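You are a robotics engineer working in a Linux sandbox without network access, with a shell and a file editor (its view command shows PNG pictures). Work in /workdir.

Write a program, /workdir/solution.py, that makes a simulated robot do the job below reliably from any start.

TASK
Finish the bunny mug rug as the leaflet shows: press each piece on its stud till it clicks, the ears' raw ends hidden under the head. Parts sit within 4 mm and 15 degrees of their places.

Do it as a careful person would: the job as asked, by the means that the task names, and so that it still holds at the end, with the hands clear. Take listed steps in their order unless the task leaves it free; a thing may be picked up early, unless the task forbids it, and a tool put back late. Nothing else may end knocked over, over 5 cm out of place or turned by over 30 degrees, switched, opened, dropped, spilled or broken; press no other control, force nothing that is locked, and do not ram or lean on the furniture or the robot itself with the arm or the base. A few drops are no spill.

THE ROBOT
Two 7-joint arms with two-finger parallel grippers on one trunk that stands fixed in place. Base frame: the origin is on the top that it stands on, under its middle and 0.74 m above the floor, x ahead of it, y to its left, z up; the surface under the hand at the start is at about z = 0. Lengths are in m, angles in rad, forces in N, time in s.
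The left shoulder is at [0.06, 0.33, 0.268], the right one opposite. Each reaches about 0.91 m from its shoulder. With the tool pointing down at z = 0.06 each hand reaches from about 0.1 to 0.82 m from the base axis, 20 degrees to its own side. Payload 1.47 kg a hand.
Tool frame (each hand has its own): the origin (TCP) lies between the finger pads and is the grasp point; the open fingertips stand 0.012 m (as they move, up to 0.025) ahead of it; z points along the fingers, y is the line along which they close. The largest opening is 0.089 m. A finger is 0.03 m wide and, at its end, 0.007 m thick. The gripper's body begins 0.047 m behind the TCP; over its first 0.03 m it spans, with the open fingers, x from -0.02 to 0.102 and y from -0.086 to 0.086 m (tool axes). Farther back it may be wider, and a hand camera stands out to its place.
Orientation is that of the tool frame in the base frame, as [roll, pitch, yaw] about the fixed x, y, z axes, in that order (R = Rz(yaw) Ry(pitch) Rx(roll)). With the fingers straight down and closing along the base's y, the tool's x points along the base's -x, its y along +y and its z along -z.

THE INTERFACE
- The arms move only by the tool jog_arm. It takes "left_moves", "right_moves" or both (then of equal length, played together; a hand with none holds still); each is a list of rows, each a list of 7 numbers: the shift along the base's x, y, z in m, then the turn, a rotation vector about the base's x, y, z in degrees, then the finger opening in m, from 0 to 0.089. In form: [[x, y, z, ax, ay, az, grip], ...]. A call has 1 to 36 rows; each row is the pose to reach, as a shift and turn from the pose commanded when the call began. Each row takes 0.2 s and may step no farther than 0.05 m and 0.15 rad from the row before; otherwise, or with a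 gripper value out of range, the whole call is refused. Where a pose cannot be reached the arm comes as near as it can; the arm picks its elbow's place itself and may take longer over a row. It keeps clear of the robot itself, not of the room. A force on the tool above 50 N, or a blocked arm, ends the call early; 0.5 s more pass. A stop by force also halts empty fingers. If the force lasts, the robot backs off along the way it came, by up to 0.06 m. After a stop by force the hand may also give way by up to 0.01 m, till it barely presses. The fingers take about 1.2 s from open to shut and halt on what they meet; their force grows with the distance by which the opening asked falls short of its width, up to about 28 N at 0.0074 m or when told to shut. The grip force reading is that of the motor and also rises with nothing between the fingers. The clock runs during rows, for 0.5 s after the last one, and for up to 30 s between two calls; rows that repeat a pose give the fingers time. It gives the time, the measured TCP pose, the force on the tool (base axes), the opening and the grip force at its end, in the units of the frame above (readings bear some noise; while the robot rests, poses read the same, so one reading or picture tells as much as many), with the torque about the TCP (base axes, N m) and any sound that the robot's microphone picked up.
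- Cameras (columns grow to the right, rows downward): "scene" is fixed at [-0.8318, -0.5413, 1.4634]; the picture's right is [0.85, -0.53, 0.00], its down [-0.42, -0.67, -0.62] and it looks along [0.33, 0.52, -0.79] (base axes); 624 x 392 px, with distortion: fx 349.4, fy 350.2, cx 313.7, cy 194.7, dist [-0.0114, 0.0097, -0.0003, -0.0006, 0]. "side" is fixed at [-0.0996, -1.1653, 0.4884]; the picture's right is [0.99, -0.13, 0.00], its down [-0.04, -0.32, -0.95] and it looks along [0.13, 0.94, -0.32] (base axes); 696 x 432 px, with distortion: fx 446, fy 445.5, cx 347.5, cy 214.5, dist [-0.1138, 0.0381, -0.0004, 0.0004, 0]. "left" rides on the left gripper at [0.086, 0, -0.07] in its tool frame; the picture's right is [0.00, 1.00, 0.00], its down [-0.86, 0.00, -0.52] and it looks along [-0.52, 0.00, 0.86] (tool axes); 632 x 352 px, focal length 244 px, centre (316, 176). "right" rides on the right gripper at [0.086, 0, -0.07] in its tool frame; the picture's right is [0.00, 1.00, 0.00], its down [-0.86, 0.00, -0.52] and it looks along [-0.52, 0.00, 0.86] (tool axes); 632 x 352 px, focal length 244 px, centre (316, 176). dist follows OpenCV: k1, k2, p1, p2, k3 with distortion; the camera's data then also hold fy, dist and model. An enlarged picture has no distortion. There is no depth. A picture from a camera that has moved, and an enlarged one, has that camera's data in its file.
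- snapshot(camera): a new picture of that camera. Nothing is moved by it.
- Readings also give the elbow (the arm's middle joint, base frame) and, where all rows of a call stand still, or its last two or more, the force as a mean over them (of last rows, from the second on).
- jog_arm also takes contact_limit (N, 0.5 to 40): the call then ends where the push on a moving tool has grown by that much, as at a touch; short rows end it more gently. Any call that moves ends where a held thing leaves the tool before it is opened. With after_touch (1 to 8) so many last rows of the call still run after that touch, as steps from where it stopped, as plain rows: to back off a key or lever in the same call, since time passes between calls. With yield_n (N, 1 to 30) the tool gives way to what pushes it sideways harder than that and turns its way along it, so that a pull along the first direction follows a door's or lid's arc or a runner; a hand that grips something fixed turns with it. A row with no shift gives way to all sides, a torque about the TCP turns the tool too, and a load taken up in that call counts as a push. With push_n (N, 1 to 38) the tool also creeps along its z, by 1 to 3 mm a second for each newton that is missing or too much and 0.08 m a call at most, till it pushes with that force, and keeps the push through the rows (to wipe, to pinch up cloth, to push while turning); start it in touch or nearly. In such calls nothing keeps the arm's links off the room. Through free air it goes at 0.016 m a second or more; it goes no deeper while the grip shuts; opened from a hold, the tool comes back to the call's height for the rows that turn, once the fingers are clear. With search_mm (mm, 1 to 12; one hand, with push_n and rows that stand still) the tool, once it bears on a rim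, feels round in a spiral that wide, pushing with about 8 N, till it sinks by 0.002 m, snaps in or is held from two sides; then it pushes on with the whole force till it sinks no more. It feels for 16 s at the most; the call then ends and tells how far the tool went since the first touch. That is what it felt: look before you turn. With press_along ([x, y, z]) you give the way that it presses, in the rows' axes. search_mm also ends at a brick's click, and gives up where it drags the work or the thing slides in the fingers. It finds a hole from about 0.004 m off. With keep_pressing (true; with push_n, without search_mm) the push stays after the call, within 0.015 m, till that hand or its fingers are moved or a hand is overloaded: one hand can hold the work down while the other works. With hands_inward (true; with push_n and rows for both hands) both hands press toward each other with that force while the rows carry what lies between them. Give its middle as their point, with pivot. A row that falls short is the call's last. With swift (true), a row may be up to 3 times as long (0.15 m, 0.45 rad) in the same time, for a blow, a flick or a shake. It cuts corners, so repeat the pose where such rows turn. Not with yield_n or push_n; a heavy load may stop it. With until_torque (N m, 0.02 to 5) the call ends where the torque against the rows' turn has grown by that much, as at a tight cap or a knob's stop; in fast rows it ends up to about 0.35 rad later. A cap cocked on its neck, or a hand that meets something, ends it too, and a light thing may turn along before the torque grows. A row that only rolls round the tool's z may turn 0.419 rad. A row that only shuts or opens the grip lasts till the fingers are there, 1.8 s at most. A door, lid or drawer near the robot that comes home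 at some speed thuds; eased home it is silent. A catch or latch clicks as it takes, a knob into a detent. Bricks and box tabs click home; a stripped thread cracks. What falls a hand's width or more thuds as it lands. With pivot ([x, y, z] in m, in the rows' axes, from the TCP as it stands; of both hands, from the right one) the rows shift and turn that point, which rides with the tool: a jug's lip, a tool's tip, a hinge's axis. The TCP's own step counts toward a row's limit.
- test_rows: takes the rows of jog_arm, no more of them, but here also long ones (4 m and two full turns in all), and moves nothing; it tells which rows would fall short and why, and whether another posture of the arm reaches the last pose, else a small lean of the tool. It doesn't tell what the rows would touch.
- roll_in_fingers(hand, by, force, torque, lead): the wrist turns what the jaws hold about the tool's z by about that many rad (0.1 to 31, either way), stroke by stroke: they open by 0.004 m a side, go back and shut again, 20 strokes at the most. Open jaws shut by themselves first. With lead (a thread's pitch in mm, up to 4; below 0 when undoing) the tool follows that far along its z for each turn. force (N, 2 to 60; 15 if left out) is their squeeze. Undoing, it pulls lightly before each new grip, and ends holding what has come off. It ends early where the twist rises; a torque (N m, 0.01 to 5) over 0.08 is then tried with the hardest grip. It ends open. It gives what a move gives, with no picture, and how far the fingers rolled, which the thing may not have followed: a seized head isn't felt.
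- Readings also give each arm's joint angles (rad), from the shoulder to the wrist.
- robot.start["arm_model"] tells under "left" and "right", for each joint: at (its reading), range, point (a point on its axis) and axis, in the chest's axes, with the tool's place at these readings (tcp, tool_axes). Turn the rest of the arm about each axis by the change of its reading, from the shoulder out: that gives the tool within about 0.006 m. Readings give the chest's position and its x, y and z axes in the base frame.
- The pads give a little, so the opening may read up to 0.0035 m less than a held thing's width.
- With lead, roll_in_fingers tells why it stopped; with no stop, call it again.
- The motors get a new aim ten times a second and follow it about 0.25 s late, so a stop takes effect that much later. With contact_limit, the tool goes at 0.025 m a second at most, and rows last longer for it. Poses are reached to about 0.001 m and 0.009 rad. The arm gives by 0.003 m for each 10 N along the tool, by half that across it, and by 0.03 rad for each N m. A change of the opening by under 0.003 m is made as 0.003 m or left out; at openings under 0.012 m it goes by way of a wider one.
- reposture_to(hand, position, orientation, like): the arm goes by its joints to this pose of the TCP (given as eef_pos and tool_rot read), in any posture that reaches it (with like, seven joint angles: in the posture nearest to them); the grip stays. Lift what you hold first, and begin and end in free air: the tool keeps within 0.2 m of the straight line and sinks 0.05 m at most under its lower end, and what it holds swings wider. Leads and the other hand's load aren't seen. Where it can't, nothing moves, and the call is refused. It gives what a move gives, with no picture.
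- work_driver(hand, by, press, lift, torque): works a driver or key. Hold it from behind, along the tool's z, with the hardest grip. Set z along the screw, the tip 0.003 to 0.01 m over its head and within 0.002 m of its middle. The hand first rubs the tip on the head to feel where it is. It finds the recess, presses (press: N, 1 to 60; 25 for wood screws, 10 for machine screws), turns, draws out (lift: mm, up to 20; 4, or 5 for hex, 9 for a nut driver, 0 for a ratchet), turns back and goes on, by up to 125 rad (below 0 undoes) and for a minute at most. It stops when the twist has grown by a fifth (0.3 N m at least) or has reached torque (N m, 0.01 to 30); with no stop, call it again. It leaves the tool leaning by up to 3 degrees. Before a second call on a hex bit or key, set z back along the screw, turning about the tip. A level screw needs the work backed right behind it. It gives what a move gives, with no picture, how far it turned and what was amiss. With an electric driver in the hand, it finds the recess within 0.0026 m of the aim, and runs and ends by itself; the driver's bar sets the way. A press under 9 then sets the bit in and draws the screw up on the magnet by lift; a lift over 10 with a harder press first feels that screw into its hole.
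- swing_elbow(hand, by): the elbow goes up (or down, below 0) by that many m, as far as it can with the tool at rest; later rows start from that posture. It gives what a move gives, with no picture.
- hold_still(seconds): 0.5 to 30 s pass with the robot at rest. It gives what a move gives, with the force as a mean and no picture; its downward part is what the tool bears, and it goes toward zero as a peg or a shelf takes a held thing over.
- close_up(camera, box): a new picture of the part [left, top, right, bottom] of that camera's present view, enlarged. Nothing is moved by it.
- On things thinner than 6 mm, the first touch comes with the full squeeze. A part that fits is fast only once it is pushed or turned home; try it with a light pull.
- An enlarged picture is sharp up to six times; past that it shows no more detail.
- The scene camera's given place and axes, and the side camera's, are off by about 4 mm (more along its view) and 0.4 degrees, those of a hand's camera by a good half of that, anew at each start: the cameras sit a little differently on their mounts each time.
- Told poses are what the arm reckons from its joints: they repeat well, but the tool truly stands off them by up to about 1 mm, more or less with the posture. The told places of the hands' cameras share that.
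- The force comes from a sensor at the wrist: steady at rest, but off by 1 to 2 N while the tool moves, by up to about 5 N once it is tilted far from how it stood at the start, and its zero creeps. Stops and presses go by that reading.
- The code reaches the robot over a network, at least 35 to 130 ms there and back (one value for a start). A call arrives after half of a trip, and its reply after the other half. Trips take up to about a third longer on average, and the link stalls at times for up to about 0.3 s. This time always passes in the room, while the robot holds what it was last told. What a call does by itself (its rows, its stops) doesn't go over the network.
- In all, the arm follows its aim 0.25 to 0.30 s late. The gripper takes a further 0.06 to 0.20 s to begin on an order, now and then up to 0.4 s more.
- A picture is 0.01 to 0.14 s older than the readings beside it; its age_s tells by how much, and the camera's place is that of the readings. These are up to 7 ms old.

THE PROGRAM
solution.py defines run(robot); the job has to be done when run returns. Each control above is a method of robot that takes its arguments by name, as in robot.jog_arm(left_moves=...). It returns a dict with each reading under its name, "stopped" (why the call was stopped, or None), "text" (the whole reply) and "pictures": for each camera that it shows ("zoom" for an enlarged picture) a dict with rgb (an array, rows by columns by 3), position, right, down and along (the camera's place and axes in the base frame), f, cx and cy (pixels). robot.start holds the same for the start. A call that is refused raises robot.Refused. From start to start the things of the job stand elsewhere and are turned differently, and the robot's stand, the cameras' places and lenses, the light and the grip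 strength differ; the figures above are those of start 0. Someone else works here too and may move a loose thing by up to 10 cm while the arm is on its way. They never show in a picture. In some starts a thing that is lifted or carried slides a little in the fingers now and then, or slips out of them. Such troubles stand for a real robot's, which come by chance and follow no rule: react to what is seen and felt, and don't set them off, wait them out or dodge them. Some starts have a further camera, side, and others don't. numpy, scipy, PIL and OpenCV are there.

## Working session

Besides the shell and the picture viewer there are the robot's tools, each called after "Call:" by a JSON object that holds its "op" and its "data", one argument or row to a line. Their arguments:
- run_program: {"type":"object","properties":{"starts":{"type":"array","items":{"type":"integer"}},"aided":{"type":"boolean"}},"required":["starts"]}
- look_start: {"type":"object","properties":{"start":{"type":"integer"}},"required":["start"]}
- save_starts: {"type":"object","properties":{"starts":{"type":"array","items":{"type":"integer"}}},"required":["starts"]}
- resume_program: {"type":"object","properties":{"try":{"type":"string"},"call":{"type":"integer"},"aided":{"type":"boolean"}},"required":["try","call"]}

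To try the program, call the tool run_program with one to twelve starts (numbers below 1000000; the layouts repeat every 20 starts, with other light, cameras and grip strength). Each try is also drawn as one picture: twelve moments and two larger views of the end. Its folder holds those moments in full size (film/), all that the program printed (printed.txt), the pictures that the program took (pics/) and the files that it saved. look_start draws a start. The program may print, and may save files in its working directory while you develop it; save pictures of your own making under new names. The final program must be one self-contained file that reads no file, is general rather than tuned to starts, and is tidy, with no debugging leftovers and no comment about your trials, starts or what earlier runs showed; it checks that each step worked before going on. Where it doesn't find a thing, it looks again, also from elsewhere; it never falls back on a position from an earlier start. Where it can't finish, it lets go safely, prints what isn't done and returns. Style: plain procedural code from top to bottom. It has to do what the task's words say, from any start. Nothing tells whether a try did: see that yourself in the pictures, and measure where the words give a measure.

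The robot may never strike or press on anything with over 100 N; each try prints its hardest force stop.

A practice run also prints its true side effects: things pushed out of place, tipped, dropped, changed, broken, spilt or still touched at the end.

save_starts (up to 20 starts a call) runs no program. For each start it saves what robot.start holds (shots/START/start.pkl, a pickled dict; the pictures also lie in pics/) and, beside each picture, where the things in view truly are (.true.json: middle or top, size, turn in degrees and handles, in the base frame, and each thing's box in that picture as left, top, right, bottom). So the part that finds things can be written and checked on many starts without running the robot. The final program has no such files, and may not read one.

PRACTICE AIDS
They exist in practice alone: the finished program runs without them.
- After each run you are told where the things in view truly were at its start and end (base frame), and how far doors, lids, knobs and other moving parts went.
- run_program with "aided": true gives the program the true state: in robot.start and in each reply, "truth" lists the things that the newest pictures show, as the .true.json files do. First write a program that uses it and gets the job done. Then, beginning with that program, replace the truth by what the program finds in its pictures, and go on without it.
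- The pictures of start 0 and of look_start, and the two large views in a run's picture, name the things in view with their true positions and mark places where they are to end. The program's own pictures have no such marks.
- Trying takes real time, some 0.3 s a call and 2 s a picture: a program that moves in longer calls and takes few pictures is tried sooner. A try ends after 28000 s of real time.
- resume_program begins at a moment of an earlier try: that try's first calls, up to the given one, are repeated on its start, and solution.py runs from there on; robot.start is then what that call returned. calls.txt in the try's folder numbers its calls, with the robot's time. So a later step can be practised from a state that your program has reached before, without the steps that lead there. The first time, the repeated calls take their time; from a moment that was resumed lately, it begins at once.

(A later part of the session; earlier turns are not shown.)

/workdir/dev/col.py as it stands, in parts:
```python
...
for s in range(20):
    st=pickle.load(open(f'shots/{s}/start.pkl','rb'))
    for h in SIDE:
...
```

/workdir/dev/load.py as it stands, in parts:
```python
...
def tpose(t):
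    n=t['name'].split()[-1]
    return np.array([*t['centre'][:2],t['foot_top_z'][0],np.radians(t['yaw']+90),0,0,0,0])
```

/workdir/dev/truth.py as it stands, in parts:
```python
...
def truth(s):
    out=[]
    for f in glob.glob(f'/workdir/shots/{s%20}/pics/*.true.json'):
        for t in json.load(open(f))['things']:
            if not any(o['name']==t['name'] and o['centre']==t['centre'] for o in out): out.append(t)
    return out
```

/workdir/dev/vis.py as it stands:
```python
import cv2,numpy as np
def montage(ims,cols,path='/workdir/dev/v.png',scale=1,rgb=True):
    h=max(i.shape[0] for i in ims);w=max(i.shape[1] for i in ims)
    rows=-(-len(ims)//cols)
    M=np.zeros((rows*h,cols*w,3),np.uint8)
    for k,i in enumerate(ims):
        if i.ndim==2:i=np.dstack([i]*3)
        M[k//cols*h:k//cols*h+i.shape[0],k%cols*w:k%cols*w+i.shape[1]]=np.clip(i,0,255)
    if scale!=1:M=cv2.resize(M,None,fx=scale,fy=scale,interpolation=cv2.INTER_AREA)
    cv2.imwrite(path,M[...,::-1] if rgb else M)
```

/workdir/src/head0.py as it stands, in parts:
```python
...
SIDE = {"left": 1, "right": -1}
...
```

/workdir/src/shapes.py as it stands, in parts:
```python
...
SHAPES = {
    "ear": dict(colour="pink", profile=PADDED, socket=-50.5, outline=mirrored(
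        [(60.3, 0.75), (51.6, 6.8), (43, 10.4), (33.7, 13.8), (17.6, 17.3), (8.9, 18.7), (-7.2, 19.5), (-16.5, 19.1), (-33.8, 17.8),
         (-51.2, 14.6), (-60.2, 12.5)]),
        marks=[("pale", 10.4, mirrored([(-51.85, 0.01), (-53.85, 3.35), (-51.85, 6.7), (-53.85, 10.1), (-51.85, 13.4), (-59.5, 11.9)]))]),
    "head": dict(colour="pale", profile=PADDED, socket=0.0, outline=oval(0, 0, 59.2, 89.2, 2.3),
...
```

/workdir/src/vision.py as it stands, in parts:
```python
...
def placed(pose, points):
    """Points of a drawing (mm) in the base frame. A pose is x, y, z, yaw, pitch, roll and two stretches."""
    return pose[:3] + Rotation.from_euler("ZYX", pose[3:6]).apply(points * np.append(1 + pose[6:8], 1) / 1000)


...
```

```bash
cd /workdir; cat src/shapes.py src/vision.py
```

```text
# ---------------------------------------------------------------- what the things look like
# Drawings are in mm, x toward the top of the leaflet's pictures and y toward their left.

def mirrored(half):
    """A whole outline from its left half, given from top to bottom."""
    half = np.array(half, float)
    return np.vstack([half, half[::-1] * [1, -1]])


def oval(x, y, length, width=None, power=2.0):
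    turn = np.linspace(0, 2 * np.pi, 48, endpoint=False)
    unit = np.stack([np.cos(turn), np.sin(turn)], 1)
    return [x, y] + np.sign(unit) * np.abs(unit) ** (2 / power) * [length / 2, (width or length) / 2]


def box(x0, x1, y0, y1):
    return np.array([(x1, y0), (x1, y1), (x0, y1), (x0, y0)], float)


# An edge's profile is a list of (height, inset); a mark is (colour, height, outline).
PADDED = [(0.0, 0.7), (2.0, 0.0), (8.4, 0.0), (10.4, 0.8)]
DOMED = [(0.0, 0.4), (1.0, 0.0), (7.5, 0.0), (8.9, 1.1), (10.2, 3.0)]
SHAPES = {
    "ear": dict(colour="pink", profile=PADDED, socket=-50.5, outline=mirrored(
        [(60.3, 0.75), (51.6, 6.8), (43, 10.4), (33.7, 13.8), (17.6, 17.3), (8.9, 18.7), (-7.2, 19.5), (-16.5, 19.1), (-33.8, 17.8),
         (-51.2, 14.6), (-60.2, 12.5)]),
        marks=[("pale", 10.4, mirrored([(-51.85, 0.01), (-53.85, 3.35), (-51.85, 6.7), (-53.85, 10.1), (-51.85, 13.4), (-59.5, 11.9)]))]),
    "head": dict(colour="pale", profile=PADDED, socket=0.0, outline=oval(0, 0, 59.2, 89.2, 2.3),
                 marks=[("pink", 10.4, oval(-9.0, y, 12)) for y in (-26.7, 26.7)]
                 + [("steel", 10.9, oval(x, y, 11.2)) for x, y in ((7.85, 18.85), (7.85, -18.85), (-7.05, 0))]),
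    "paw": dict(colour="pale", profile=PADDED, socket=0.0, outline=oval(0, 0, 33.7, 29.8, 2.18),
                marks=[("pink", 10.4, oval(-3.95, 0, 11.95))] + [("pink", 10.4, oval(x, y, 5.55)) for x, y in ((8.95, 0), (5.15, 8.03), (5.15, -8.03))]),
    "carrot": dict(colour="orange", profile=PADDED, socket=4.5, outline=mirrored(
        [(36.2, 1.9), (34.0, 7.0), (26.7, 11.6), (17.0, 12.4), (5.2, 11.4), (-10.2, 9.0), (-26.8, 4.9), (-36.0, 1.2)]),
        marks=[("green", 10.4, mirrored([(35.6, 1.9), (33.6, 6.6), (26.7, 11.0), (20.9, 11.2), (17.8, 7.95), (21.5, 4.0), (17.8, 0.01)]))]),
    "bow": dict(colour="blue", profile=PADDED, socket=0.0, outline=mirrored(
        [(7.8, 0.01), (10.5, 10.5), (11.5, 16.5), (10.9, 19.8), (8.1, 22.8), (5.0, 23.7), (-5.0, 23.7), (-8.1, 22.8), (-10.9, 19.8),
         (-11.5, 16.5), (-10.5, 10.5), (-7.8, 0.01)]),
        marks=[("navy", 10.4, oval(0, 0, 15, 10.1, 8))]),
    "eye": dict(colour="black", profile=DOMED, socket=0.0, outline=oval(0, 0, 13.5), marks=[]),
    "nose": dict(colour="red", profile=DOMED, socket=0.0, outline=oval(0, 0, 15.5), marks=[]),
    "rug": dict(colour="pink", profile=[(0, 0), (5, 0), (6.1, 0.4)], socket=0.0, outline=box(-100, 100, -135, 135),
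                marks=[("tan", 6.1, box(-91.4, 91.4, -35, 126.4)), ("pale", 16.4, oval(-31.8, 61.9, 38))]
                + [("steel", 6.5, oval(x, y, 11.6)) for x, y in ((4.1, 82.8), (4.1, 41), (34.9, -11.9), (-75.6, 107.7), (-75.6, 16.1), (-75.6, 61.9))]
                + [("steel", 17.4, oval(-27.8, 61.9, 11.6))]),
}
# ---------------------------------------------------------------- seeing

def tones(rgb):
    """Two measures of hue that shade doesn't change, and a weak one of brightness."""
    red, green, blue = np.moveaxis(np.log(np.asarray(rgb, np.float32) + 8), -1, 0)
    return np.stack([red - green, blue - green, 0.1 * (red + green + blue)], -1)


def prepared(picture):
    axes = Rotation.from_matrix(np.array([picture["right"], picture["down"], picture["along"]]).T).as_matrix()
    return dict(tones=tones(cv2.GaussianBlur(picture["rgb"].astype(np.float32), (0, 0), 0.7)), eye=np.array(picture["position"]), axes=axes,
                f=picture["f"], centre=np.array([picture["cx"], picture["cy"]]) - 0.5)


def remounted(view, mount):
    """The view with its camera shifted and turned on its mount."""
    return dict(view, eye=view["eye"] + view["axes"] @ mount[:3], axes=view["axes"] @ Rotation.from_rotvec(mount[3:]).as_matrix())


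def project(view, points):
    local = (points - view["eye"]) @ view["axes"]
    return view["centre"] + view["f"] * local[..., :2] / np.maximum(local[..., 2:], 1e-3)


def sample(view, pixels):
    """The tones at these pixels, NaN outside the picture."""
    pixels = pixels.astype(np.float32)
    return cv2.remap(view["tones"], pixels[..., 0], pixels[..., 1], cv2.INTER_LINEAR, borderValue=(np.nan,) * 3)


def rim(outline, spacing):
    """Evenly spaced points round an outline and their outward normals."""
    closed = np.vstack([outline, outline[:1]])
    length = np.append(0, np.cumsum(np.linalg.norm(np.diff(closed, axis=0), axis=1)))
    count = max(int(length[-1] / spacing), 24)
    along = (np.arange(count) + 0.5) * length[-1] / count
    at = lambda s: np.stack([np.interp(s, length, closed[:, k], period=length[-1]) for k in (0, 1)], 1)
    tangent = at(along + 0.3) - at(along - 0.3)
    return at(along), tangent[:, ::-1] * [1, -1] / np.linalg.norm(tangent, axis=1)[:, None]


def placed(pose, points):
    """Points of a drawing (mm) in the base frame. A pose is x, y, z, yaw, pitch, roll and two stretches."""
    return pose[:3] + Rotation.from_euler("ZYX", pose[3:6]).apply(points * np.append(1 + pose[6:8], 1) / 1000)


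def edges(shape, pose, eye):
    """The silhouette and the marks' rims as seen from the eye: points, outward normals, and which rim each is on."""
    spacing = 0.8 + np.ptp(shape["outline"], axis=0).min() / 100
    flat, normal = rim(shape["outline"], spacing)
    sight = Rotation.from_euler("ZYX", pose[3:6]).inv().apply(eye - pose[:3]) * 1000 - np.pad(flat, ((0, 0), (0, 1)))
    height, inset = np.array(shape["profile"], float).T
    ring = np.argmin(inset + np.outer((sight[:, :2] * normal).sum(1) / sight[:, 2], height), axis=1)
    parts = [(np.column_stack([flat - normal * inset[ring, None], height[ring]]), normal)]
    for _, level, outline in shape["marks"]:
        flat, normal = rim(outline, spacing)
        parts.append((np.pad(flat, ((0, 0), (0, 1)), constant_values=level), normal))
    points, normals = (np.vstack(part) for part in zip(*parts))
    return points, np.pad(normals, ((0, 0), (0, 1))), np.repeat(np.arange(len(parts)), [len(part[0]) for part in parts])


def trace(view, shape, pose, reach):
    """Looks for each edge point within reach (mm) of where the pose puts it."""
    points, normals, rims = edges(shape, pose, view["eye"])
    world = placed(pose, points)
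    pixels = project(view, world)
    tangent = project(view, placed(pose, points + np.cross([0, 0, 0.1], normals))) - pixels
    across = tangent[:, ::-1] * [-1, 1] / np.maximum(np.linalg.norm(tangent, axis=1), 1e-9)[:, None]
    per_mm = view["f"] / np.maximum((world - view["eye"]) @ view["axes"][:, 2], 0.02) / 1000
    step = np.maximum(per_mm * reach / 12, 0.25)
    offsets = np.arange(-12, 13)
    half = np.maximum(per_mm * 0.2, 0.9)
    along = lambda shift: sample(view, pixels[:, None] + (np.outer(step, offsets) + shift[:, None])[..., None] * across[:, None])
    strength = np.linalg.norm(along(half) - along(-half), axis=-1)
    inner = along(-2.2 * half)
    seen = np.isfinite(strength).all(1) & np.isfinite(inner).all((1, 2))
    strength, score = np.nan_to_num(strength), np.zeros(strength.shape)
    for k in np.unique(rims[seen]):
        mine = seen & (rims == k)
        usual = np.median(inner[mine, :8].reshape(-1, 3), axis=0)
        score[mine] = np.sqrt(strength[mine]) / (1 + (np.linalg.norm(inner[mine] - usual, axis=-1) / 0.25) ** 2)
    peaks = (strength >= np.roll(strength, 1, 1)) & (strength > np.roll(strength, -1, 1)) & (np.abs(offsets) < 12) & (strength > 0.04)
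    best = np.argmax(score * peaks * np.exp(-(offsets / 14) ** 2), axis=1)
    rows = np.arange(len(best))
    found = seen & peaks[rows, best]
    before, peak, after = (strength[rows, np.clip(best + k, 0, 24)] for k in (-1, 0, 1))
    offset = (offsets[best] + 0.5 * (before - after) / np.minimum(before - 2 * peak + after, -1e-6)) * step
    weight = np.clip(score[rows, best] / 0.4, 0, 1)
    return dict(points=points[found], pixels=(pixels + offset[:, None] * across)[found], across=(across / per_mm[:, None])[found],
                weight=weight[found], rims=rims[found], seen=np.bincount(rims[seen], minlength=rims[-1] + 1), normals=normals[found])


def misses(view, traced, pose):
    """How far (mm) the traced edge points lie outside the drawing."""
    return ((traced["pixels"] - project(view, placed(pose, traced["points"]))) * traced["across"]).sum(1)


def fit(views, shape, guess, doubt, reaches=(2.5, 1.5, 0.8, 0.6), mount_doubt=np.zeros(6)):
    """Lays a drawing on the edges in the views. doubt is the guess's error, 0 for what is known.

    Returns the pose, the share of each rim that matches, and the correction of the camera's mount."""
    start, spread = np.append(guess, np.zeros(6)), np.append(doubt, mount_doubt)
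    free = spread > 0
    units = np.zeros(free.sum())

    def unpack(units):
        values = start.copy()
        values[free] += units * spread[free]
        return values[:8], values[8:]

    def errors(units, traces, soft):
        pose, mount = unpack(units)
        miss = np.concatenate([misses(remounted(view, mount), traced, pose) for view, traced in zip(views, traces)])
        weight = np.concatenate([traced["weight"] for traced in traces])
        return np.append(weight * np.sign(miss) * np.sqrt(np.log1p((miss / soft) ** 2)) * soft / 0.5, units)

    for reach in reaches:
        pose, mount = unpack(units)
        traces = [trace(remounted(view, mount), shape, pose, reach) for view in views]
        units = least_squares(errors, units, args=(traces, reach / 3), max_nfev=12).x
    pose, mount = unpack(units)
    hits = sum(np.bincount(traced["rims"][np.abs(misses(remounted(view, mount), traced, pose)) < 0.4], minlength=len(traced["seen"]))
               for view, traced in zip(views, traces))
    return pose, hits / np.maximum(sum(traced["seen"] for traced in traces), 8), mount
```

```bash
cd /workdir; cat dev/exp_core.py dev/exp_full.py dev/load.py; ls dev runs
```

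```text
np.set_printoptions(suppress=True,linewidth=200,precision=2)
LOG=[]
def look(job,hand,aim=None,span=None,tag=''):
    robot=job['robot']
    if aim is None:
        r=robot.snapshot(camera=hand);p=r['pictures'][hand]
    else:
        here,A=tool(job,hand)
        d=((aim-here)@A-CAMERA_AT)@CAMERA_AXES
        k=np.clip(352/244.2*d[2]/span,1,6); size=np.array([632,352])/k
        c=np.clip([316,176]+244.2*d[:2]/d[2]-size/2,0,[632,352]-size)
        r=robot.close_up(camera=hand,box=[int(x) for x in (*c,*(c+size))]);p=r['pictures']['zoom']
    job['truth']=r.get('truth')
    LOG.append(dict(tag=tag,hand=hand,pic=p,truth=r.get('truth'),tool=tool(job,hand),w=job['reading'][hand+'_width'],mount=job['mount'][hand]))
    return remounted(prepared(p),job['mount'][hand])
def tpose(t): return np.array([*t['centre'][:2],t['foot_top_z'][0],np.radians(t['yaw']+90),0,0,0,0])
def true(job,name,near):
    T=[t for t in job['truth'] if t['name'].endswith(name)]
    return tpose(min(T,key=lambda t:np.hypot(*(np.array(t['centre'][:2])-near[:2]))))
def new_job(robot):
    rug=tpose([t for t in robot.start['truth'] if 'rug' in t['name']][0]) if 'truth' in robot.start else None
    return dict(robot=robot,reading=robot.start,grip=dict(left=WIDEST,right=WIDEST),foot={h:np.array(robot.start['arm_model'][h]['point'][0][:2]) for h in SIDE},
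       mount={h:np.zeros(6) for h in SIDE},rug=rug,leaflet=0.58)
def calibrate(job,hand):
    V=[];c=at_height(job['rug'],0.009);s=SIDE[hand]
    for yaw,lean in ((s*90,0.3),(180,0.0),(-s*90,0.3),(0,0.0)):
        A=upright(np.radians(yaw),lean)
        ok=travel(job,hand,c+[0,0,0.19]-(0.08-lean*0.2)*heading(np.radians(yaw))-A@CAMERA_AT,A)
        if not ok: print('cal not reached',yaw,job['reading'][hand+'_joint angles'])
        V.append(look(job,hand,c,0.24,'cal'))
    job['rug'],q,job['mount'][hand]=fit(V,SHAPES['rug'],job['rug'],np.array([.005,.005,.0002,.02,0,0,0,0]),(5,3,1.5,0.8,0.8),np.array([.003]*3+[.005]*3))
    print('cal',job['rug'][:4]*1000,q,job['mount'][hand]*1000)
def in_hand(job,hand,pose):
    here,A=tool(job,hand)
    return (pose[:3]-here)@A, A.T@Rotation.from_euler('ZYX',pose[3:6]).as_matrix(), pose[6:]
def carried(job,hand,hold):
    here,A=tool(job,hand)
    return np.concatenate([here+A@hold[0],Rotation.from_matrix(A@hold[1]).as_euler('ZYX'),hold[2]])
def socket(kind,pose): return placed(pose,np.array([SHAPES[kind]['socket'],0,0.]))
def state(job,hand):
    r=job['reading']
    return r[hand+'_wrist_force'],r[hand+'_ft_torque'],r[hand+'_width'],r[hand+'_gripper_force'],[l for l in r['text'].split('\n') if not l.startswith(('left','right','chest','time'))]
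def pick(job,hand,kind,guess,turn,width,ask,along=0.0,gap=0.0025):
    S=SHAPES[kind];rnd=kind in('eye','nose'); span=np.ptp(S['outline'],axis=0).max()/1000*1.0+0.03
    job['grip'][hand]=float(width+0.016)
    yaw=guess[3]+turn
    G=placed(guess,np.array([S['socket']+along,0,0.]))
    ok=travel(job,hand,at_height(G,0.09),upright(yaw))
    v1=look(job,hand,at_height(guess,0.01),span,'pre '+kind)
    guess=true(job,kind,guess) if not rnd else np.append(true(job,kind,guess)[:3],guess[3:])
    doubt=np.array([.003,.003,.0005,0 if rnd else .05,0.01,0.01,0,0])
    pose,q,_=fit([v1],S,guess,doubt); print('pre',ok,(pose-guess)[:6]*1000,q)
    G=placed(pose,np.array([S['socket']+along,0,0.])); A=upright(pose[3]+turn)
    z=guess[2]+gap+tip_reach(ask)
    move(job,hand,(at_height(G,0.06),A),(at_height(G,z+0.005),A)); move(job,hand,(at_height(G,z),A))
    v2=look(job,hand,at_height(G,0.01),min(span,0.09),'at '+kind)
    p2,q,_=fit([v1,v2],S,pose,doubt*[1,1,2,1,1,1,0,0],(1.5,0.8,0.6)); print('at',(p2-pose)[:6]*1000,q)
    p3,q,_=fit([v2],S,p2,doubt*[1,1,4,1,1,1,0,0],(0.8,0.6)); print('at alone',(p3-p2)[:6]*1000,q)
    set_grip(job,hand,ask); hold=in_hand(job,hand,p2)
    move(job,hand,(at_height(G,0.08),A)); print('held',state(job,hand))
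    return hold
def see_held(job,hand,kind,hold,first=False):
    S=SHAPES[kind];rnd=kind in('eye','nose');soft=kind in('head','paw','carrot')
    g=carried(job,hand,hold); span=min(np.ptp(S['outline'],axis=0).max()/1000*.8+0.02,0.09)
    v=look(job,hand,socket(kind,g)+[0,0,0.006],span,'held '+kind)
    p,q,_=fit([v],S,g,np.array([.002,.002,.0002,0 if rnd else .03,.02,.02,.1*soft,.1*soft]),(3,2,1.2,0.8,0.6) if first else (1.5,0.8,0.6))
    print('in hand',(p-g)*1000,q)
    return in_hand(job,hand,p)
def see_rug(job,hand):
    v=look(job,hand,tag='rug'); g=job['rug']
    t=true(job,'rug',g)
    if np.abs(t-g)[:2].max()>0.003 or abs(t[3]-g[3])>0.02: print('RUG MOVED',t); g=t
    p,q,_=fit([v],SHAPES['rug'],g*[1,1,1,1,0,0,0,0],np.array([.003,.003,.001,.02,.003,.003,0,0]),(3,1.5,0.8))
    print('rug',p[:6]*1000,q); job['rug']=p
def aim(job,hand,kind,hold,stud,yaw):
    here,A=tool(job,hand); p=carried(job,hand,hold)
    y=yaw_and_lean(A)[0]+wrap(yaw-p[3]); B=upright(y)
    return stud-B@((socket(kind,p)-here)@A),B
def heard(job): return 'heard' in job['reading']['text']
def press(job,H,P,A,limit=32):
    for i in range(9):
        here,_=tool(job,H)
        jog(job,H,[(at_height(P,here[2]-0.0012),A),(at_height(P,here[2]-0.0025),A),(at_height(P,here[2]-0.0025),A)])
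        print('   ',(tool(job,H)[0]-P)*1000,*state(job,H))
        if heard(job): return True
        if job['reading'][H+'_wrist_force'][2]>limit: break
    return False
def top_press(job,H,stud,yaw,opening=0.0):
    set_grip(job,H,opening)
    A=upright(yaw); P=stud+[0,0,0.0104+tip_reach(opening)]
    move(job,H,(P+[0,0,0.02],A),(P+[0,0,0.008],A))
    move(job,H,(P+[0,0,-0.002],A),step=0.002,contact_limit=3);print('touch top',(tool(job,H)[0]-P)*1000,*state(job,H)[:2])
    ok=press(job,H,P,A)
    move(job,H,(P+[0,0,0.04],A));return ok
def see_head(job,H):
    g=job['head'];v=look(job,H,g[:3]+[0,0,0.01],0.1,'onhead')
    p,q,_=fit([v],SHAPES['head'],g*[1,1,1,1,0,0,0,0],np.array([.003,.003,.001,.05,.02,.02,0,0]),(3,1.5,0.8,0.6))
    print('head',p[:6]*1000,q);job['head']=p
def do(job,H,kind,xy,deg,turn,width,ask,stud_at,along=0.0,gap=0.0025,hold_press=True,final=None,z=0.003):
    print('=====',kind)
    g=tpose(dict(centre=xy,foot_top_z=[z],yaw=deg))
    hold=pick(job,H,kind,g,turn,width,ask,along,gap)
    hold=see_held(job,H,kind,hold,True)
    base='head' if kind in('eye','nose') else 'rug'
    stud=lambda:placed(job[base],np.array(stud_at))
    yaw=lambda:job['rug'][3]+(final or 0)
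    P,A=aim(job,H,kind,hold,stud(),yaw())
    travel(job,H,P+[0,0,0.03],A,0.085)
    for h in (0.015,0.008):
        see_rug(job,H) if base=='rug' else see_head(job,H)
        hold=see_held(job,H,kind,hold)
        P,A=aim(job,H,kind,hold,stud(),yaw())
        move(job,H,(P+[0,0,h],A))
    move(job,H,(P+[0,0,-0.002],A),step=0.002,contact_limit=3)
    print('touch',(socket(kind,carried(job,H,hold))-stud())*1000,*state(job,H)[:3])
    see_held(job,H,kind,hold)
    ok=hold_press and press(job,H,P,A)
    if hold_press: move(job,H,(P,A))
    set_grip(job,H,width+0.004);move(job,H,(P+[0,0,0.04],A))
    look(job,H,stud(),0.13 if kind=='ear' else 0.09,'set '+kind)
    if not ok:
        y=yaw_and_lean(A)[0]
        ok=top_press(job,H,stud()+heading(job['rug'][3])*dict(bow=-0.004,ear=0.003).get(kind,0),y,0.05 if kind=='head' else 0.0)
        look(job,H,stud(),0.13 if kind=='ear' else 0.09,'done '+kind)
    print('RESULT',kind,ok)
    if kind=='head': job['head']=np.append(stud(),job['rug'][3:])
    pickle.dump(LOG,open('data.pkl','wb'))
def run(robot):
    job=new_job(robot);H='right';pi=np.pi
    call_up(job,H);calibrate(job,H)
    do(job,H,'ear',[0.347,0.319],81,0,0.036,0.024,(4.1,82.8,6.1),2.5)
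    do(job,H,'ear',[0.25,-0.36],-135,0,0.032,0.02,(4.1,41,6.1),91.5,hold_press=False)
    do(job,H,'head',[0.205,0.17],79,pi/2,0.06,0.034,(-27.8,61.9,16.4))
    do(job,H,'nose',[0.517,-0.371],90,0,0.016,0.005,(-7.2,0,10.4),-7,final=pi)
import sys,pickle,glob,json,time; sys.path.insert(0,'/workdir/dev')
from vis import *
for f in ('head0','motion','shapes','vision'): exec(open(f'/workdir/src/{f}.py').read())
np.set_printoptions(suppress=True,linewidth=200,precision=2)
def overlay(pic,view,shape,pose,k=2,reach=0.8,crop=True):
    im=cv2.resize(pic['rgb'],None,fx=k,fy=k,interpolation=cv2.INTER_CUBIC).copy()
    P=project(view,placed(pose,edges(shape,pose,view['eye'])[0]))
    t=trace(view,shape,pose,reach)
    for p in P: cv2.circle(im,tuple(int(round(x*16)) for x in np.clip((p+.5)*k-.5,-1e4,1e4)),12,(255,255,0),-1,cv2.LINE_AA,4)
    for p,m in zip(t['pixels'],misses(view,t,pose)):
        if abs(m)>0.3: cv2.circle(im,tuple(int(round(x*16)) for x in (p+.5)*k-.5),16,(255,0,0),-1,cv2.LINE_AA,4)
    if crop:
        a=np.maximum(P.min(0)*k-15,0).astype(int); b=(P.max(0)*k+15).astype(int); im=im[a[1]:b[1],a[0]:b[0]]
    return im
def tpose(t):
    n=t['name'].split()[-1]
    return np.array([*t['centre'][:2],t['foot_top_z'][0],np.radians(t['yaw']+90),0,0,0,0])
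dev:
cal0.py
col.py
collect1.py
exp_core.py
exp_full.py
exp_lib.py
exp_press1.py
exp_press2.py
exp_reach.py
exp_reach2.py
fix0r.npy
geo.py
leaf.png
lib0.py
load.py
model0.py
motion_old.py
near.txt
refine.py
sets.py
t1.py
t2.py
t3.py
tex_bow.npy
tex_carrot.npy
tex_ear.npy
tex_head.npy
tex_paw.npy
truth.py
under.py
v.png
v2.png
vis.py

runs:
002_start0
003_start0
004_start4
005_start0
006_start0
007_start0
008_start0
009_start0
010_start0
011_start1
011_start12
011_start5
011_start7
012_start1
012_start7
013_start0
014_start0
015_start0
016_start0
017_start0
```

View /workdir/start0/pics/000_scene.png

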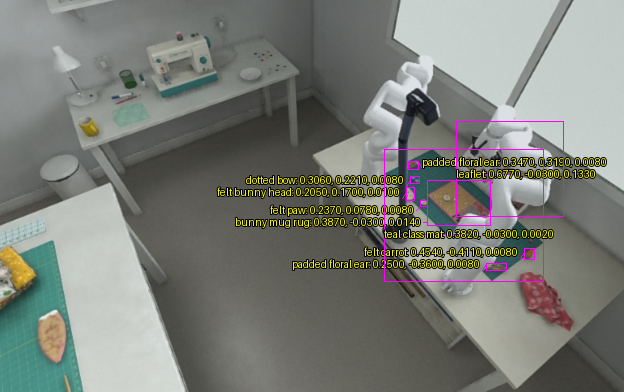

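```bash
cd /workdir; cat dev/vis.py dev/truth.py dev/sets.py dev/geo.py; ls runs/017_start0 runs/011_start1 runs/011_start1/pics runs/012_start1; ls shots/0 shots/0/pics; cat shots/0/pics/000_scene.true.json | head -c 1500
```

```text
import cv2,numpy as np
def montage(ims,cols,path='/workdir/dev/v.png',scale=1,rgb=True):
    h=max(i.shape[0] for i in ims);w=max(i.shape[1] for i in ims)
    rows=-(-len(ims)//cols)
    M=np.zeros((rows*h,cols*w,3),np.uint8)
    for k,i in enumerate(ims):
        if i.ndim==2:i=np.dstack([i]*3)
        M[k//cols*h:k//cols*h+i.shape[0],k%cols*w:k%cols*w+i.shape[1]]=np.clip(i,0,255)
    if scale!=1:M=cv2.resize(M,None,fx=scale,fy=scale,interpolation=cv2.INTER_AREA)
    cv2.imwrite(path,M[...,::-1] if rgb else M)
import json,glob
def truth(s):
    out=[]
    for f in glob.glob(f'/workdir/shots/{s%20}/pics/*.true.json'):
        for t in json.load(open(f))['things']:
            if not any(o['name']==t['name'] and o['centre']==t['centre'] for o in out): out.append(t)
    return out
exec(open('/workdir/dev/load.py').read())
def calib(P,c):
    V=[prepared(p) for p in P]
    return fit(V,SHAPES['rug'],np.array([*c,0.003,0,0,0,0,0]),np.array([.005,.005,.0002,.02,0,0,0,0]),(5,3,1.5,0.8,0.8),np.array([.003]*3+[.005]*3))
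def nearest(T,name,view):
    T=[t for t in T if t['name'].endswith(name)]
    return min(T,key=lambda t:np.linalg.norm(project(view,np.array(t['centre']))-[316,176]))
D5=pickle.load(open('runs/005_start0/data.pkl','rb'));D6=pickle.load(open('runs/006_start0/data.pkl','rb'))
m0=calib([d['pic'] for d in D5[:12]],(0.387,-0.03))[2]
items=[]
from truth import truth
for d in D5[14:17]+D6[:5]:
    n=d['tag'].replace('heado','head'); v=remounted(prepared(d['pic']),m0)
    items.append((n,d['pic'],v,nearest(truth(0),n,v)))
D=pickle.load(open('runs/012_start1/data.pkl','rb'))
m1={h:calib([d['pic'] for d in D if d['tag']=='cal' and d['hand']==h],(0.387,-0.03))[2] for h in SIDE}
for d in D:
    if d['tag']=='pre':
        v=remounted(prepared(d['pic']),m1[d['hand']]); T=[t for t in d['truth'] if t['name'].endswith(d['name'])]
        if T: items.append((d['name'],d['pic'],v,min(T,key=lambda t:np.linalg.norm(t['centre']-d['X']))))
items.sort(key=lambda i:i[0])
import numpy as np, cv2
from scipy.spatial.transform import Rotation as Rot
from scipy.optimize import least_squares
def fixed(p,fix):
    A=np.array([p['right'],p['down'],p['along']],float)
    A=Rot.from_matrix(A.T).as_matrix()
    q=dict(p); q['position']=p['position']+A@fix[:3]
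    B=A@Rot.from_rotvec(fix[3:]).as_matrix()
    q['right'],q['down'],q['along']=B.T
    return q
def project(p,X):
    d=np.asarray(X,float)-p['position']
    z=d@p['along']
    return np.stack([p['cx']-.5+p['f']*(d@p['right'])/z,p['cy']-.5+p['f']*(d@p['down'])/z],-1)
def backproject(p,uv,z):
    uv=np.asarray(uv,float)
    d=(uv[...,:1]-p['cx']+.5)/p['f']*p['right']+(uv[...,1:]-p['cy']+.5)/p['f']*p['down']+p['along']
    return p['position']+d*((z-p['position'][2])/d[...,2])[...,None]
def grid(c,yaw,half,res):
    # picture: up = +u, left = +v
    u=np.arange(half[0],-half[0]-res/2,-res); v=np.arange(half[1],-half[1]-res/2,-res)
    U,V=np.meshgrid(u,v,indexing='ij')
    return np.stack([c[0]+U*np.cos(yaw)-V*np.sin(yaw),c[1]+U*np.sin(yaw)+V*np.cos(yaw),0*U+c[2]],-1)
def ortho(p,G):
    uv=project(p,G).astype(np.float32)
    return cv2.remap(p['rgb'],uv[...,0],uv[...,1],cv2.INTER_LINEAR)
runs/011_start1:
calls.txt
film
film.png
pics
printed.txt
solution.py

runs/011_start1/pics:
000_left.json
000_left.png
000_right.json
000_right.png
000_scene.json
000_scene.png
000_side.json
000_side.png
005_left.json
005_left.png
008_left.json
008_left.png
010_zoom.json
010_zoom.png
013_zoom.json
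013_zoom.png
015_zoom.json
015_zoom.png
018_zoom.json
018_zoom.png
024_right.json
024_right.png
026_right.json
026_right.png
028_zoom.json
028_zoom.png
031_zoom.json
031_zoom.png
033_zoom.json
033_zoom.png
036_zoom.json
036_zoom.png

runs/012_start1:
calls.txt
data.pkl
film
film.png
pics
printed.txt
solution.py

runs/017_start0:
calls.txt
data.pkl
film
film.png
pics
printed.txt
solution.py
shots/0:
pics
start.pkl

shots/0/pics:
000_left.json
000_left.png
000_left.true.json
000_right.json
000_right.png
000_right.true.json
000_scene.json
000_scene.png
000_scene.true.json
000_side.json
000_side.png
000_side.true.json
{"time_s": 0.0, "things": [{"name": "padded floral ear", "centre": [0.347, 0.319, 0.008], "size": [0.039, 0.122, 0.01], "yaw": 81.0, "tilt": 0, "foot_top_z": [0.003, 0.013], "box": [408, 161, 418, 169]}, {"name": "padded floral ear", "centre": [0.25, -0.36, 0.008], "size": [0.039, 0.122, 0.01], "yaw": -135.0, "tilt": 0, "foot_top_z": [0.003, 0.013], "box": [486, 263, 506, 270]}, {"name": "felt paw", "centre": [0.237, 0.078, 0.008], "size": [0.03, 0.034, 0.01], "yaw": -52.0, "tilt": 0, "foot_top_z": [0.003, 0.014], "box": [420, 200, 427, 206]}, {"name": "felt paw", "centre": [0.244, -0.227, 0.008], "size": [0.03, 0.034, 0.01], "yaw": -134.0, "tilt": 0, "foot_top_z": [0.003, 0.014]}, {"name": "dotted bow", "centre": [0.306, 0.221, 0.008], "size": [0.048, 0.023, 0.01], "yaw": 98.0, "tilt": 0, "foot_top_z": [0.003, 0.014], "box": [410, 176, 419, 183]}, {"name": "felt carrot", "centre": [0.454, -0.411, 0.008], "size": [0.025, 0.073, 0.01], "yaw": 101.0, "tilt": 10, "foot_top_z": [0.0, 0.017], "box": [524, 248, 534, 259]}, {"name": "felt bunny head", "centre": [0.205, 0.17, 0.01], "size": [0.09, 0.06, 0.014], "yaw": 79.0, "tilt": 0, "foot_top_z": [0.003, 0.018], "box":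 [406, 187, 414, 200]}, {"name": "button eye", "centre": [0.503, -0.267, 0.008], "size": [0.014, 0.014, 0.01], "yaw": 88.0, "tilt": 0, "foot_top_z": [0.003, 0.013]}, {"name": "button eye", "centre": [0.199, -0.085, 0.008], "size": [0.014, 0.014, 0.01], "yaw": 29.0, "tilt": 0, "foot_top_z": [0.003, 0.013]}, {"name": "b
```

```bash
cd /workdir; cat > dev/lay.py <<'E'
exec(open('/workdir/dev/load.py').read())
from truth import truth
ims=[]
for s in range(20):
    im=np.full((260,500,3),235,np.uint8)
    px=lambda P:np.stack([250-P[...,1]*420,280-P[...,0]*420],-1)
    T=truth(s)
    for t in sorted(T,key=lambda t:-t['size'][0]*t['size'][1]):
        n=t['name'].split()[-1]
        if n in SHAPES:
            p=tpose(t); o=placed(p,np.pad(SHAPES[n]['outline'],((0,0),(0,1))))
            col=dict(rug=(220,170,150),ear=(255,80,160),head=(255,255,255),paw=(250,250,120),carrot=(255,120,0),bow=(40,80,255),eye=(0,0,0),nose=(255,0,0))[n]
            cv2.fillPoly(im,[(px(o)*16).astype(np.int32)],col,cv2.LINE_AA,4)
            if t['tilt']>0: cv2.putText(im,str(t['tilt']),tuple(px(p[:2]).astype(int)+8),0,0.35,(200,0,0))
        elif n=='mat':
            c=np.array(t['centre'][:2]); o=c+np.array([[1,1],[1,-1],[-1,-1],[-1,1]])*[.185,.38]
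            cv2.fillPoly(im,[px(o).astype(np.int32)],(120,190,180))
    st=pickle.load(open(f'shots/{s}/start.pkl','rb'))
    for h in SIDE:
        f=np.array(st['arm_model'][h]['point'][0][:2]); cv2.circle(im,tuple(px(f).astype(int)),int(.18*420),(0,0,0),1); cv2.circle(im,tuple(px(f).astype(int)),int(.06*420),(0,0,0),-1)
    cv2.putText(im,f"{s} n={sum(t['name'].split()[-1] in SHAPES for t in T)}",(5,15),0,0.5,(0,0,0))
    ims.append(im)
montage(ims,4)
E
python3 dev/lay.py; python3 - <<'E'
import pickle
for s in range(20):
    st=pickle.load(open(f'/workdir/shots/{s}/start.pkl','rb'))
    print(s,[[round(x,3) for x in st['arm_model'][h]['point'][0]] for h in ('left','right')],st['chest position'] if 'chest position' in st else [k for k in st if 'chest' in k], [round(x,2) for x in st['left_eef_pos']],[round(x,2) for x in st['right_eef_pos']])
E
```

```text
0 [[0.06, 0.33, 0.0], [0.06, -0.33, 0.0]] [-0.0, -0.0001, 0.2678] [0.38, 0.42, 0.33] [0.46, 0.02, 0.28]
1 [[0.06, 0.33, 0.0], [0.06, -0.33, 0.0]] [0.0001, -0.0002, 0.2681] [0.41, 0.34, 0.29] [0.46, -0.02, 0.3]
2 [[0.06, 0.33, 0.0], [0.06, -0.33, 0.0]] [0.0, -0.0001, 0.2679] [0.38, 0.27, 0.32] [0.43, -0.16, 0.27]
3 [[0.06, 0.33, 0.0], [0.06, -0.33, 0.0]] [-0.0, 0.0001, 0.2681] [0.38, 0.33, 0.33] [0.46, -0.04, 0.35]
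4 [[0.06, 0.33, 0.0], [0.06, -0.33, 0.0]] [0.0001, 0.0001, 0.2679] [0.42, 0.18, 0.25] [0.34, -0.19, 0.34]
5 [[0.06, 0.33, 0.0], [0.06, -0.33, 0.0]] [-0.0, -0.0001, 0.2682] [0.35, 0.3, 0.35] [0.46, 0.02, 0.34]
6 [[0.06, 0.33, 0.0], [0.06, -0.33, 0.0]] [0.0002, -0.0, 0.2678] [0.33, 0.42, 0.35] [0.39, 0.06, 0.32]
7 [[0.06, 0.33, 0.0], [0.06, -0.33, 0.0]] [0.0002, 0.0001, 0.2682] [0.4, 0.23, 0.3] [0.38, -0.09, 0.33]
8 [[0.06, 0.33, 0.0], [0.06, -0.33, 0.0]] [0.0001, -0.0002, 0.2679] [0.41, 0.38, 0.26] [0.38, -0.08, 0.31]
9 [[0.06, 0.33, 0.0], [0.06, -0.33, 0.0]] [0.0, -0.0001, 0.2681] [0.49, 0.28, 0.26] [0.38, -0.11, 0.3]
10 [[0.06, 0.33, 0.0], [0.06, -0.33, 0.0]] [-0.0001, -0.0001, 0.2679] [0.47, 0.31, 0.27] [0.37, -0.13, 0.31]
11 [[0.06, 0.33, 0.0], [0.06, -0.33, 0.0]] [-0.0001, -0.0001, 0.2681] [0.43, 0.32, 0.25] [0.45, -0.12, 0.28]
12 [[0.06, 0.33, 0.0], [0.06, -0.33, 0.0]] [-0.0002, -0.0, 0.2681] [0.46, 0.33, 0.25] [0.37, -0.12, 0.33]
13 [[0.06, 0.33, 0.0], [0.06, -0.33, 0.0]] [-0.0001, 0.0, 0.2679] [0.41, 0.22, 0.25] [0.38, -0.08, 0.29]
14 [[0.06, 0.33, 0.0], [0.06, -0.33, 0.0]] [-0.0, -0.0, 0.268] [0.38, 0.26, 0.32] [0.38, -0.1, 0.32]
15 [[0.06, 0.33, 0.0], [0.06, -0.33, 0.0]] [0.0, 0.0, 0.268] [0.41, 0.52, 0.26] [0.51, 0.03, 0.3]
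16 [[0.06, 0.33, 0.0], [0.06, -0.33, 0.0]] [0.0001, 0.0, 0.268] [0.55, 0.35, 0.25] [0.38, -0.1, 0.3]
17 [[0.06, 0.33, 0.0], [0.06, -0.33, 0.0]] [0.0001, -0.0, 0.2679] [0.42, 0.34, 0.27] [0.39, -0.06, 0.32]
18 [[0.06, 0.33, 0.0], [0.06, -0.33, 0.0]] [-0.0001, -0.0001, 0.2678] [0.41, 0.43, 0.34] [0.46, 0.0, 0.28]
19 [[0.06, 0.33, 0.0], [0.06, -0.33, 0.0]] [0.0, 0.0001, 0.2681] [0.47, 0.44, 0.33] [0.39, 0.05, 0.32]
```

View /workdir/dev/v.png

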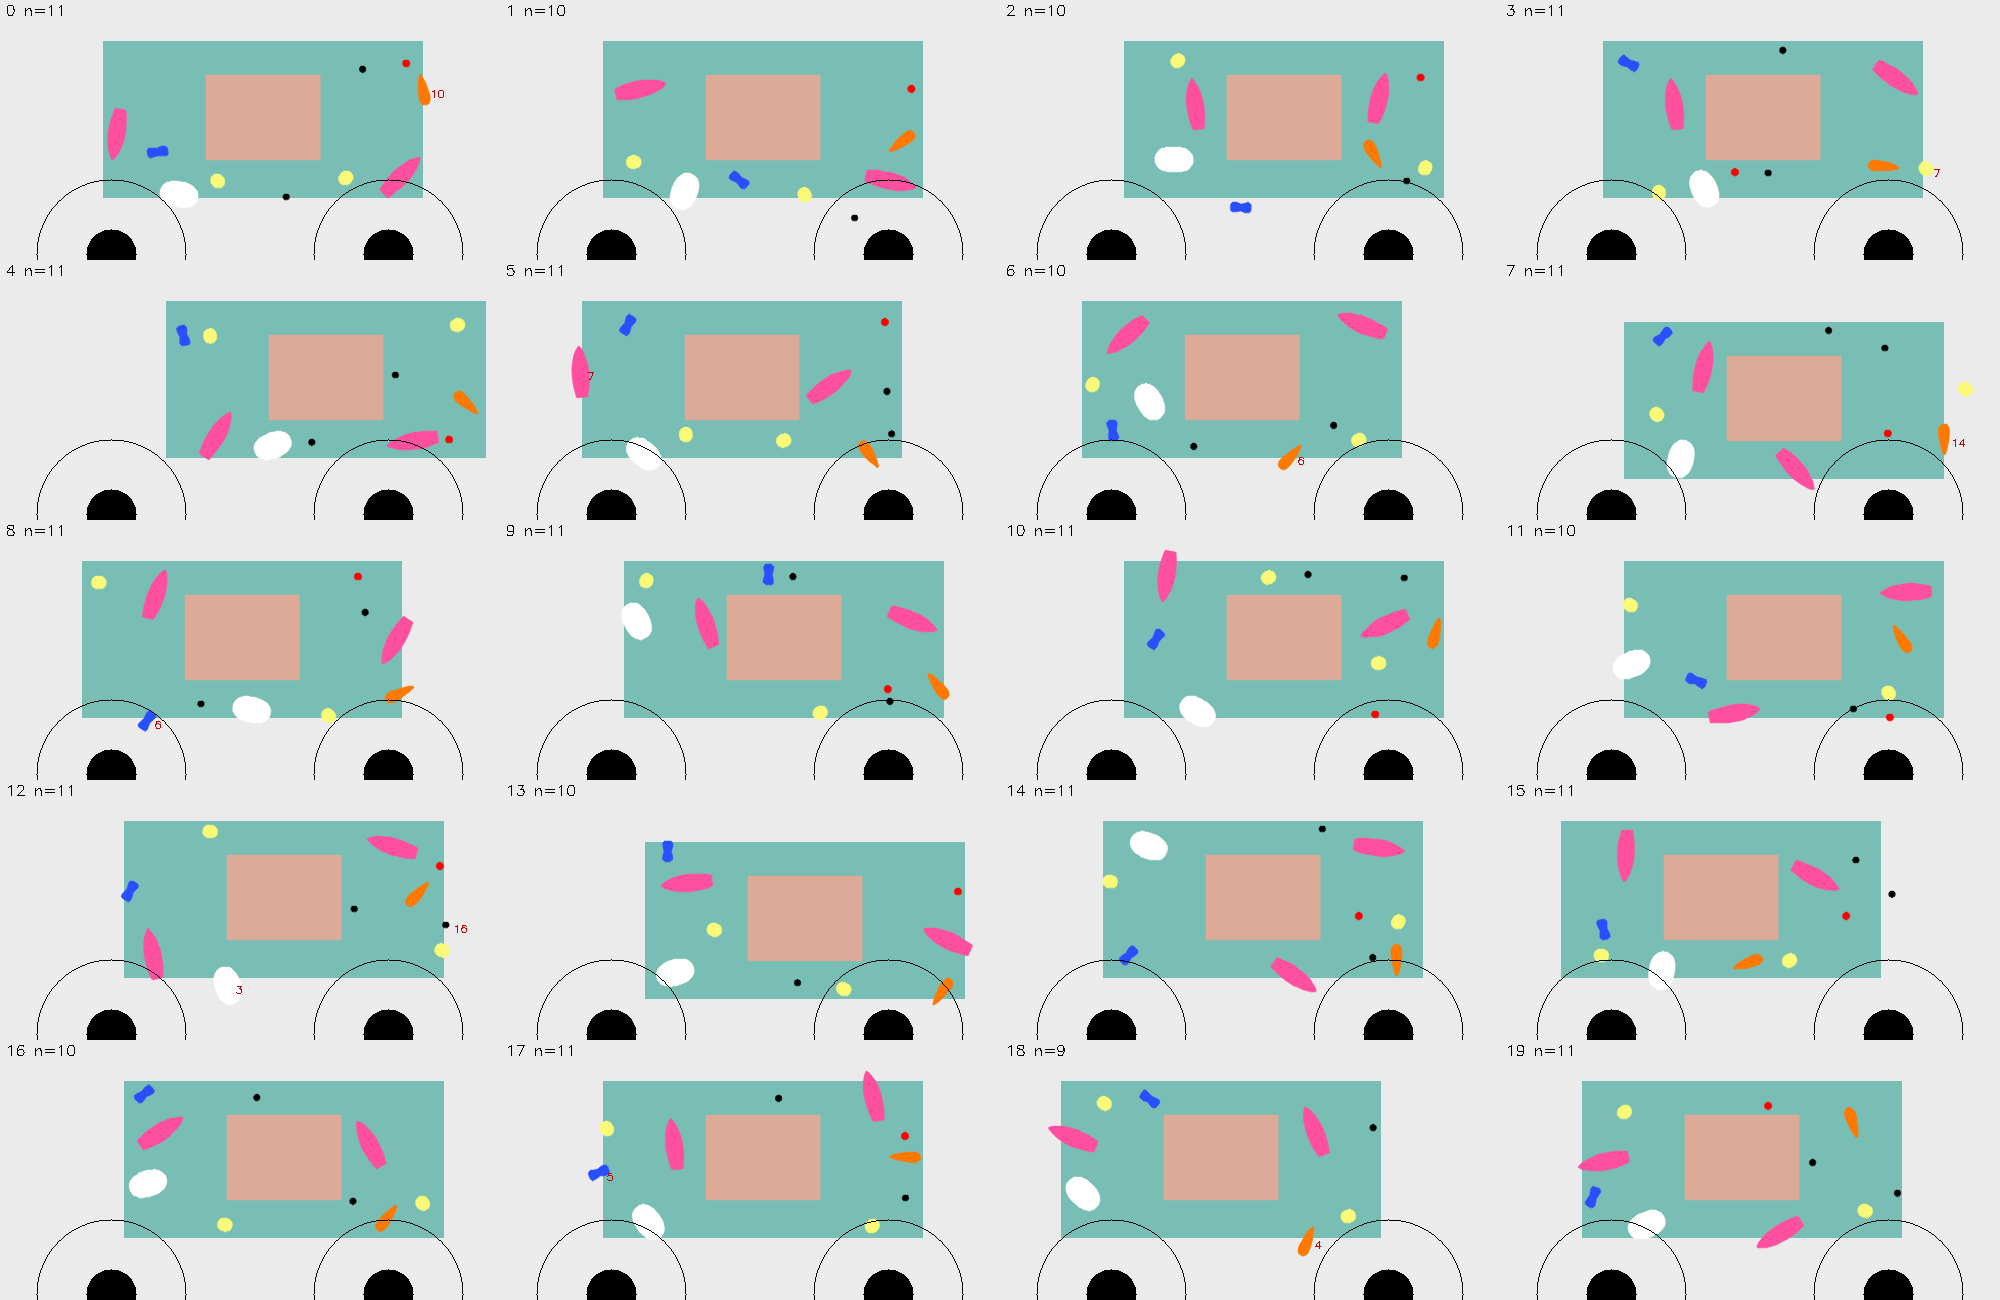

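```bash
cd /workdir; python3 - <<'E'
exec(open('/workdir/dev/load.py').read())
D=pickle.load(open('runs/012_start7/data.pkl','rb'))
print([d['tag'] for d in D])
S=[d['pic']['rgb'] for d in D if d['tag'].startswith('surv')][:4]
P=[d['pic']['rgb'] for d in D if d['tag']=='pre'][:11]
print([p.shape for p in S+P])
P=[cv2.resize(p,(632,352)) for p in P]
montage(S+P[:8],3)
E
```

```text
['survey', 'survey', 'cal', 'cal', 'cal', 'cal', 'survey', 'survey', 'cal', 'cal', 'cal', 'cal', 'pre', 'pre', 'pre', 'pre', 'pre', 'pre', 'pre', 'pre', 'pre']
[(352, 632, 3), (352, 632, 3), (352, 632, 3), (352, 632, 3), (352, 632, 3), (352, 632, 3), (352, 632, 3), (352, 632, 3), (352, 632, 3), (352, 632, 3), (352, 632, 3), (352, 632, 3), (352, 632, 3)]
```

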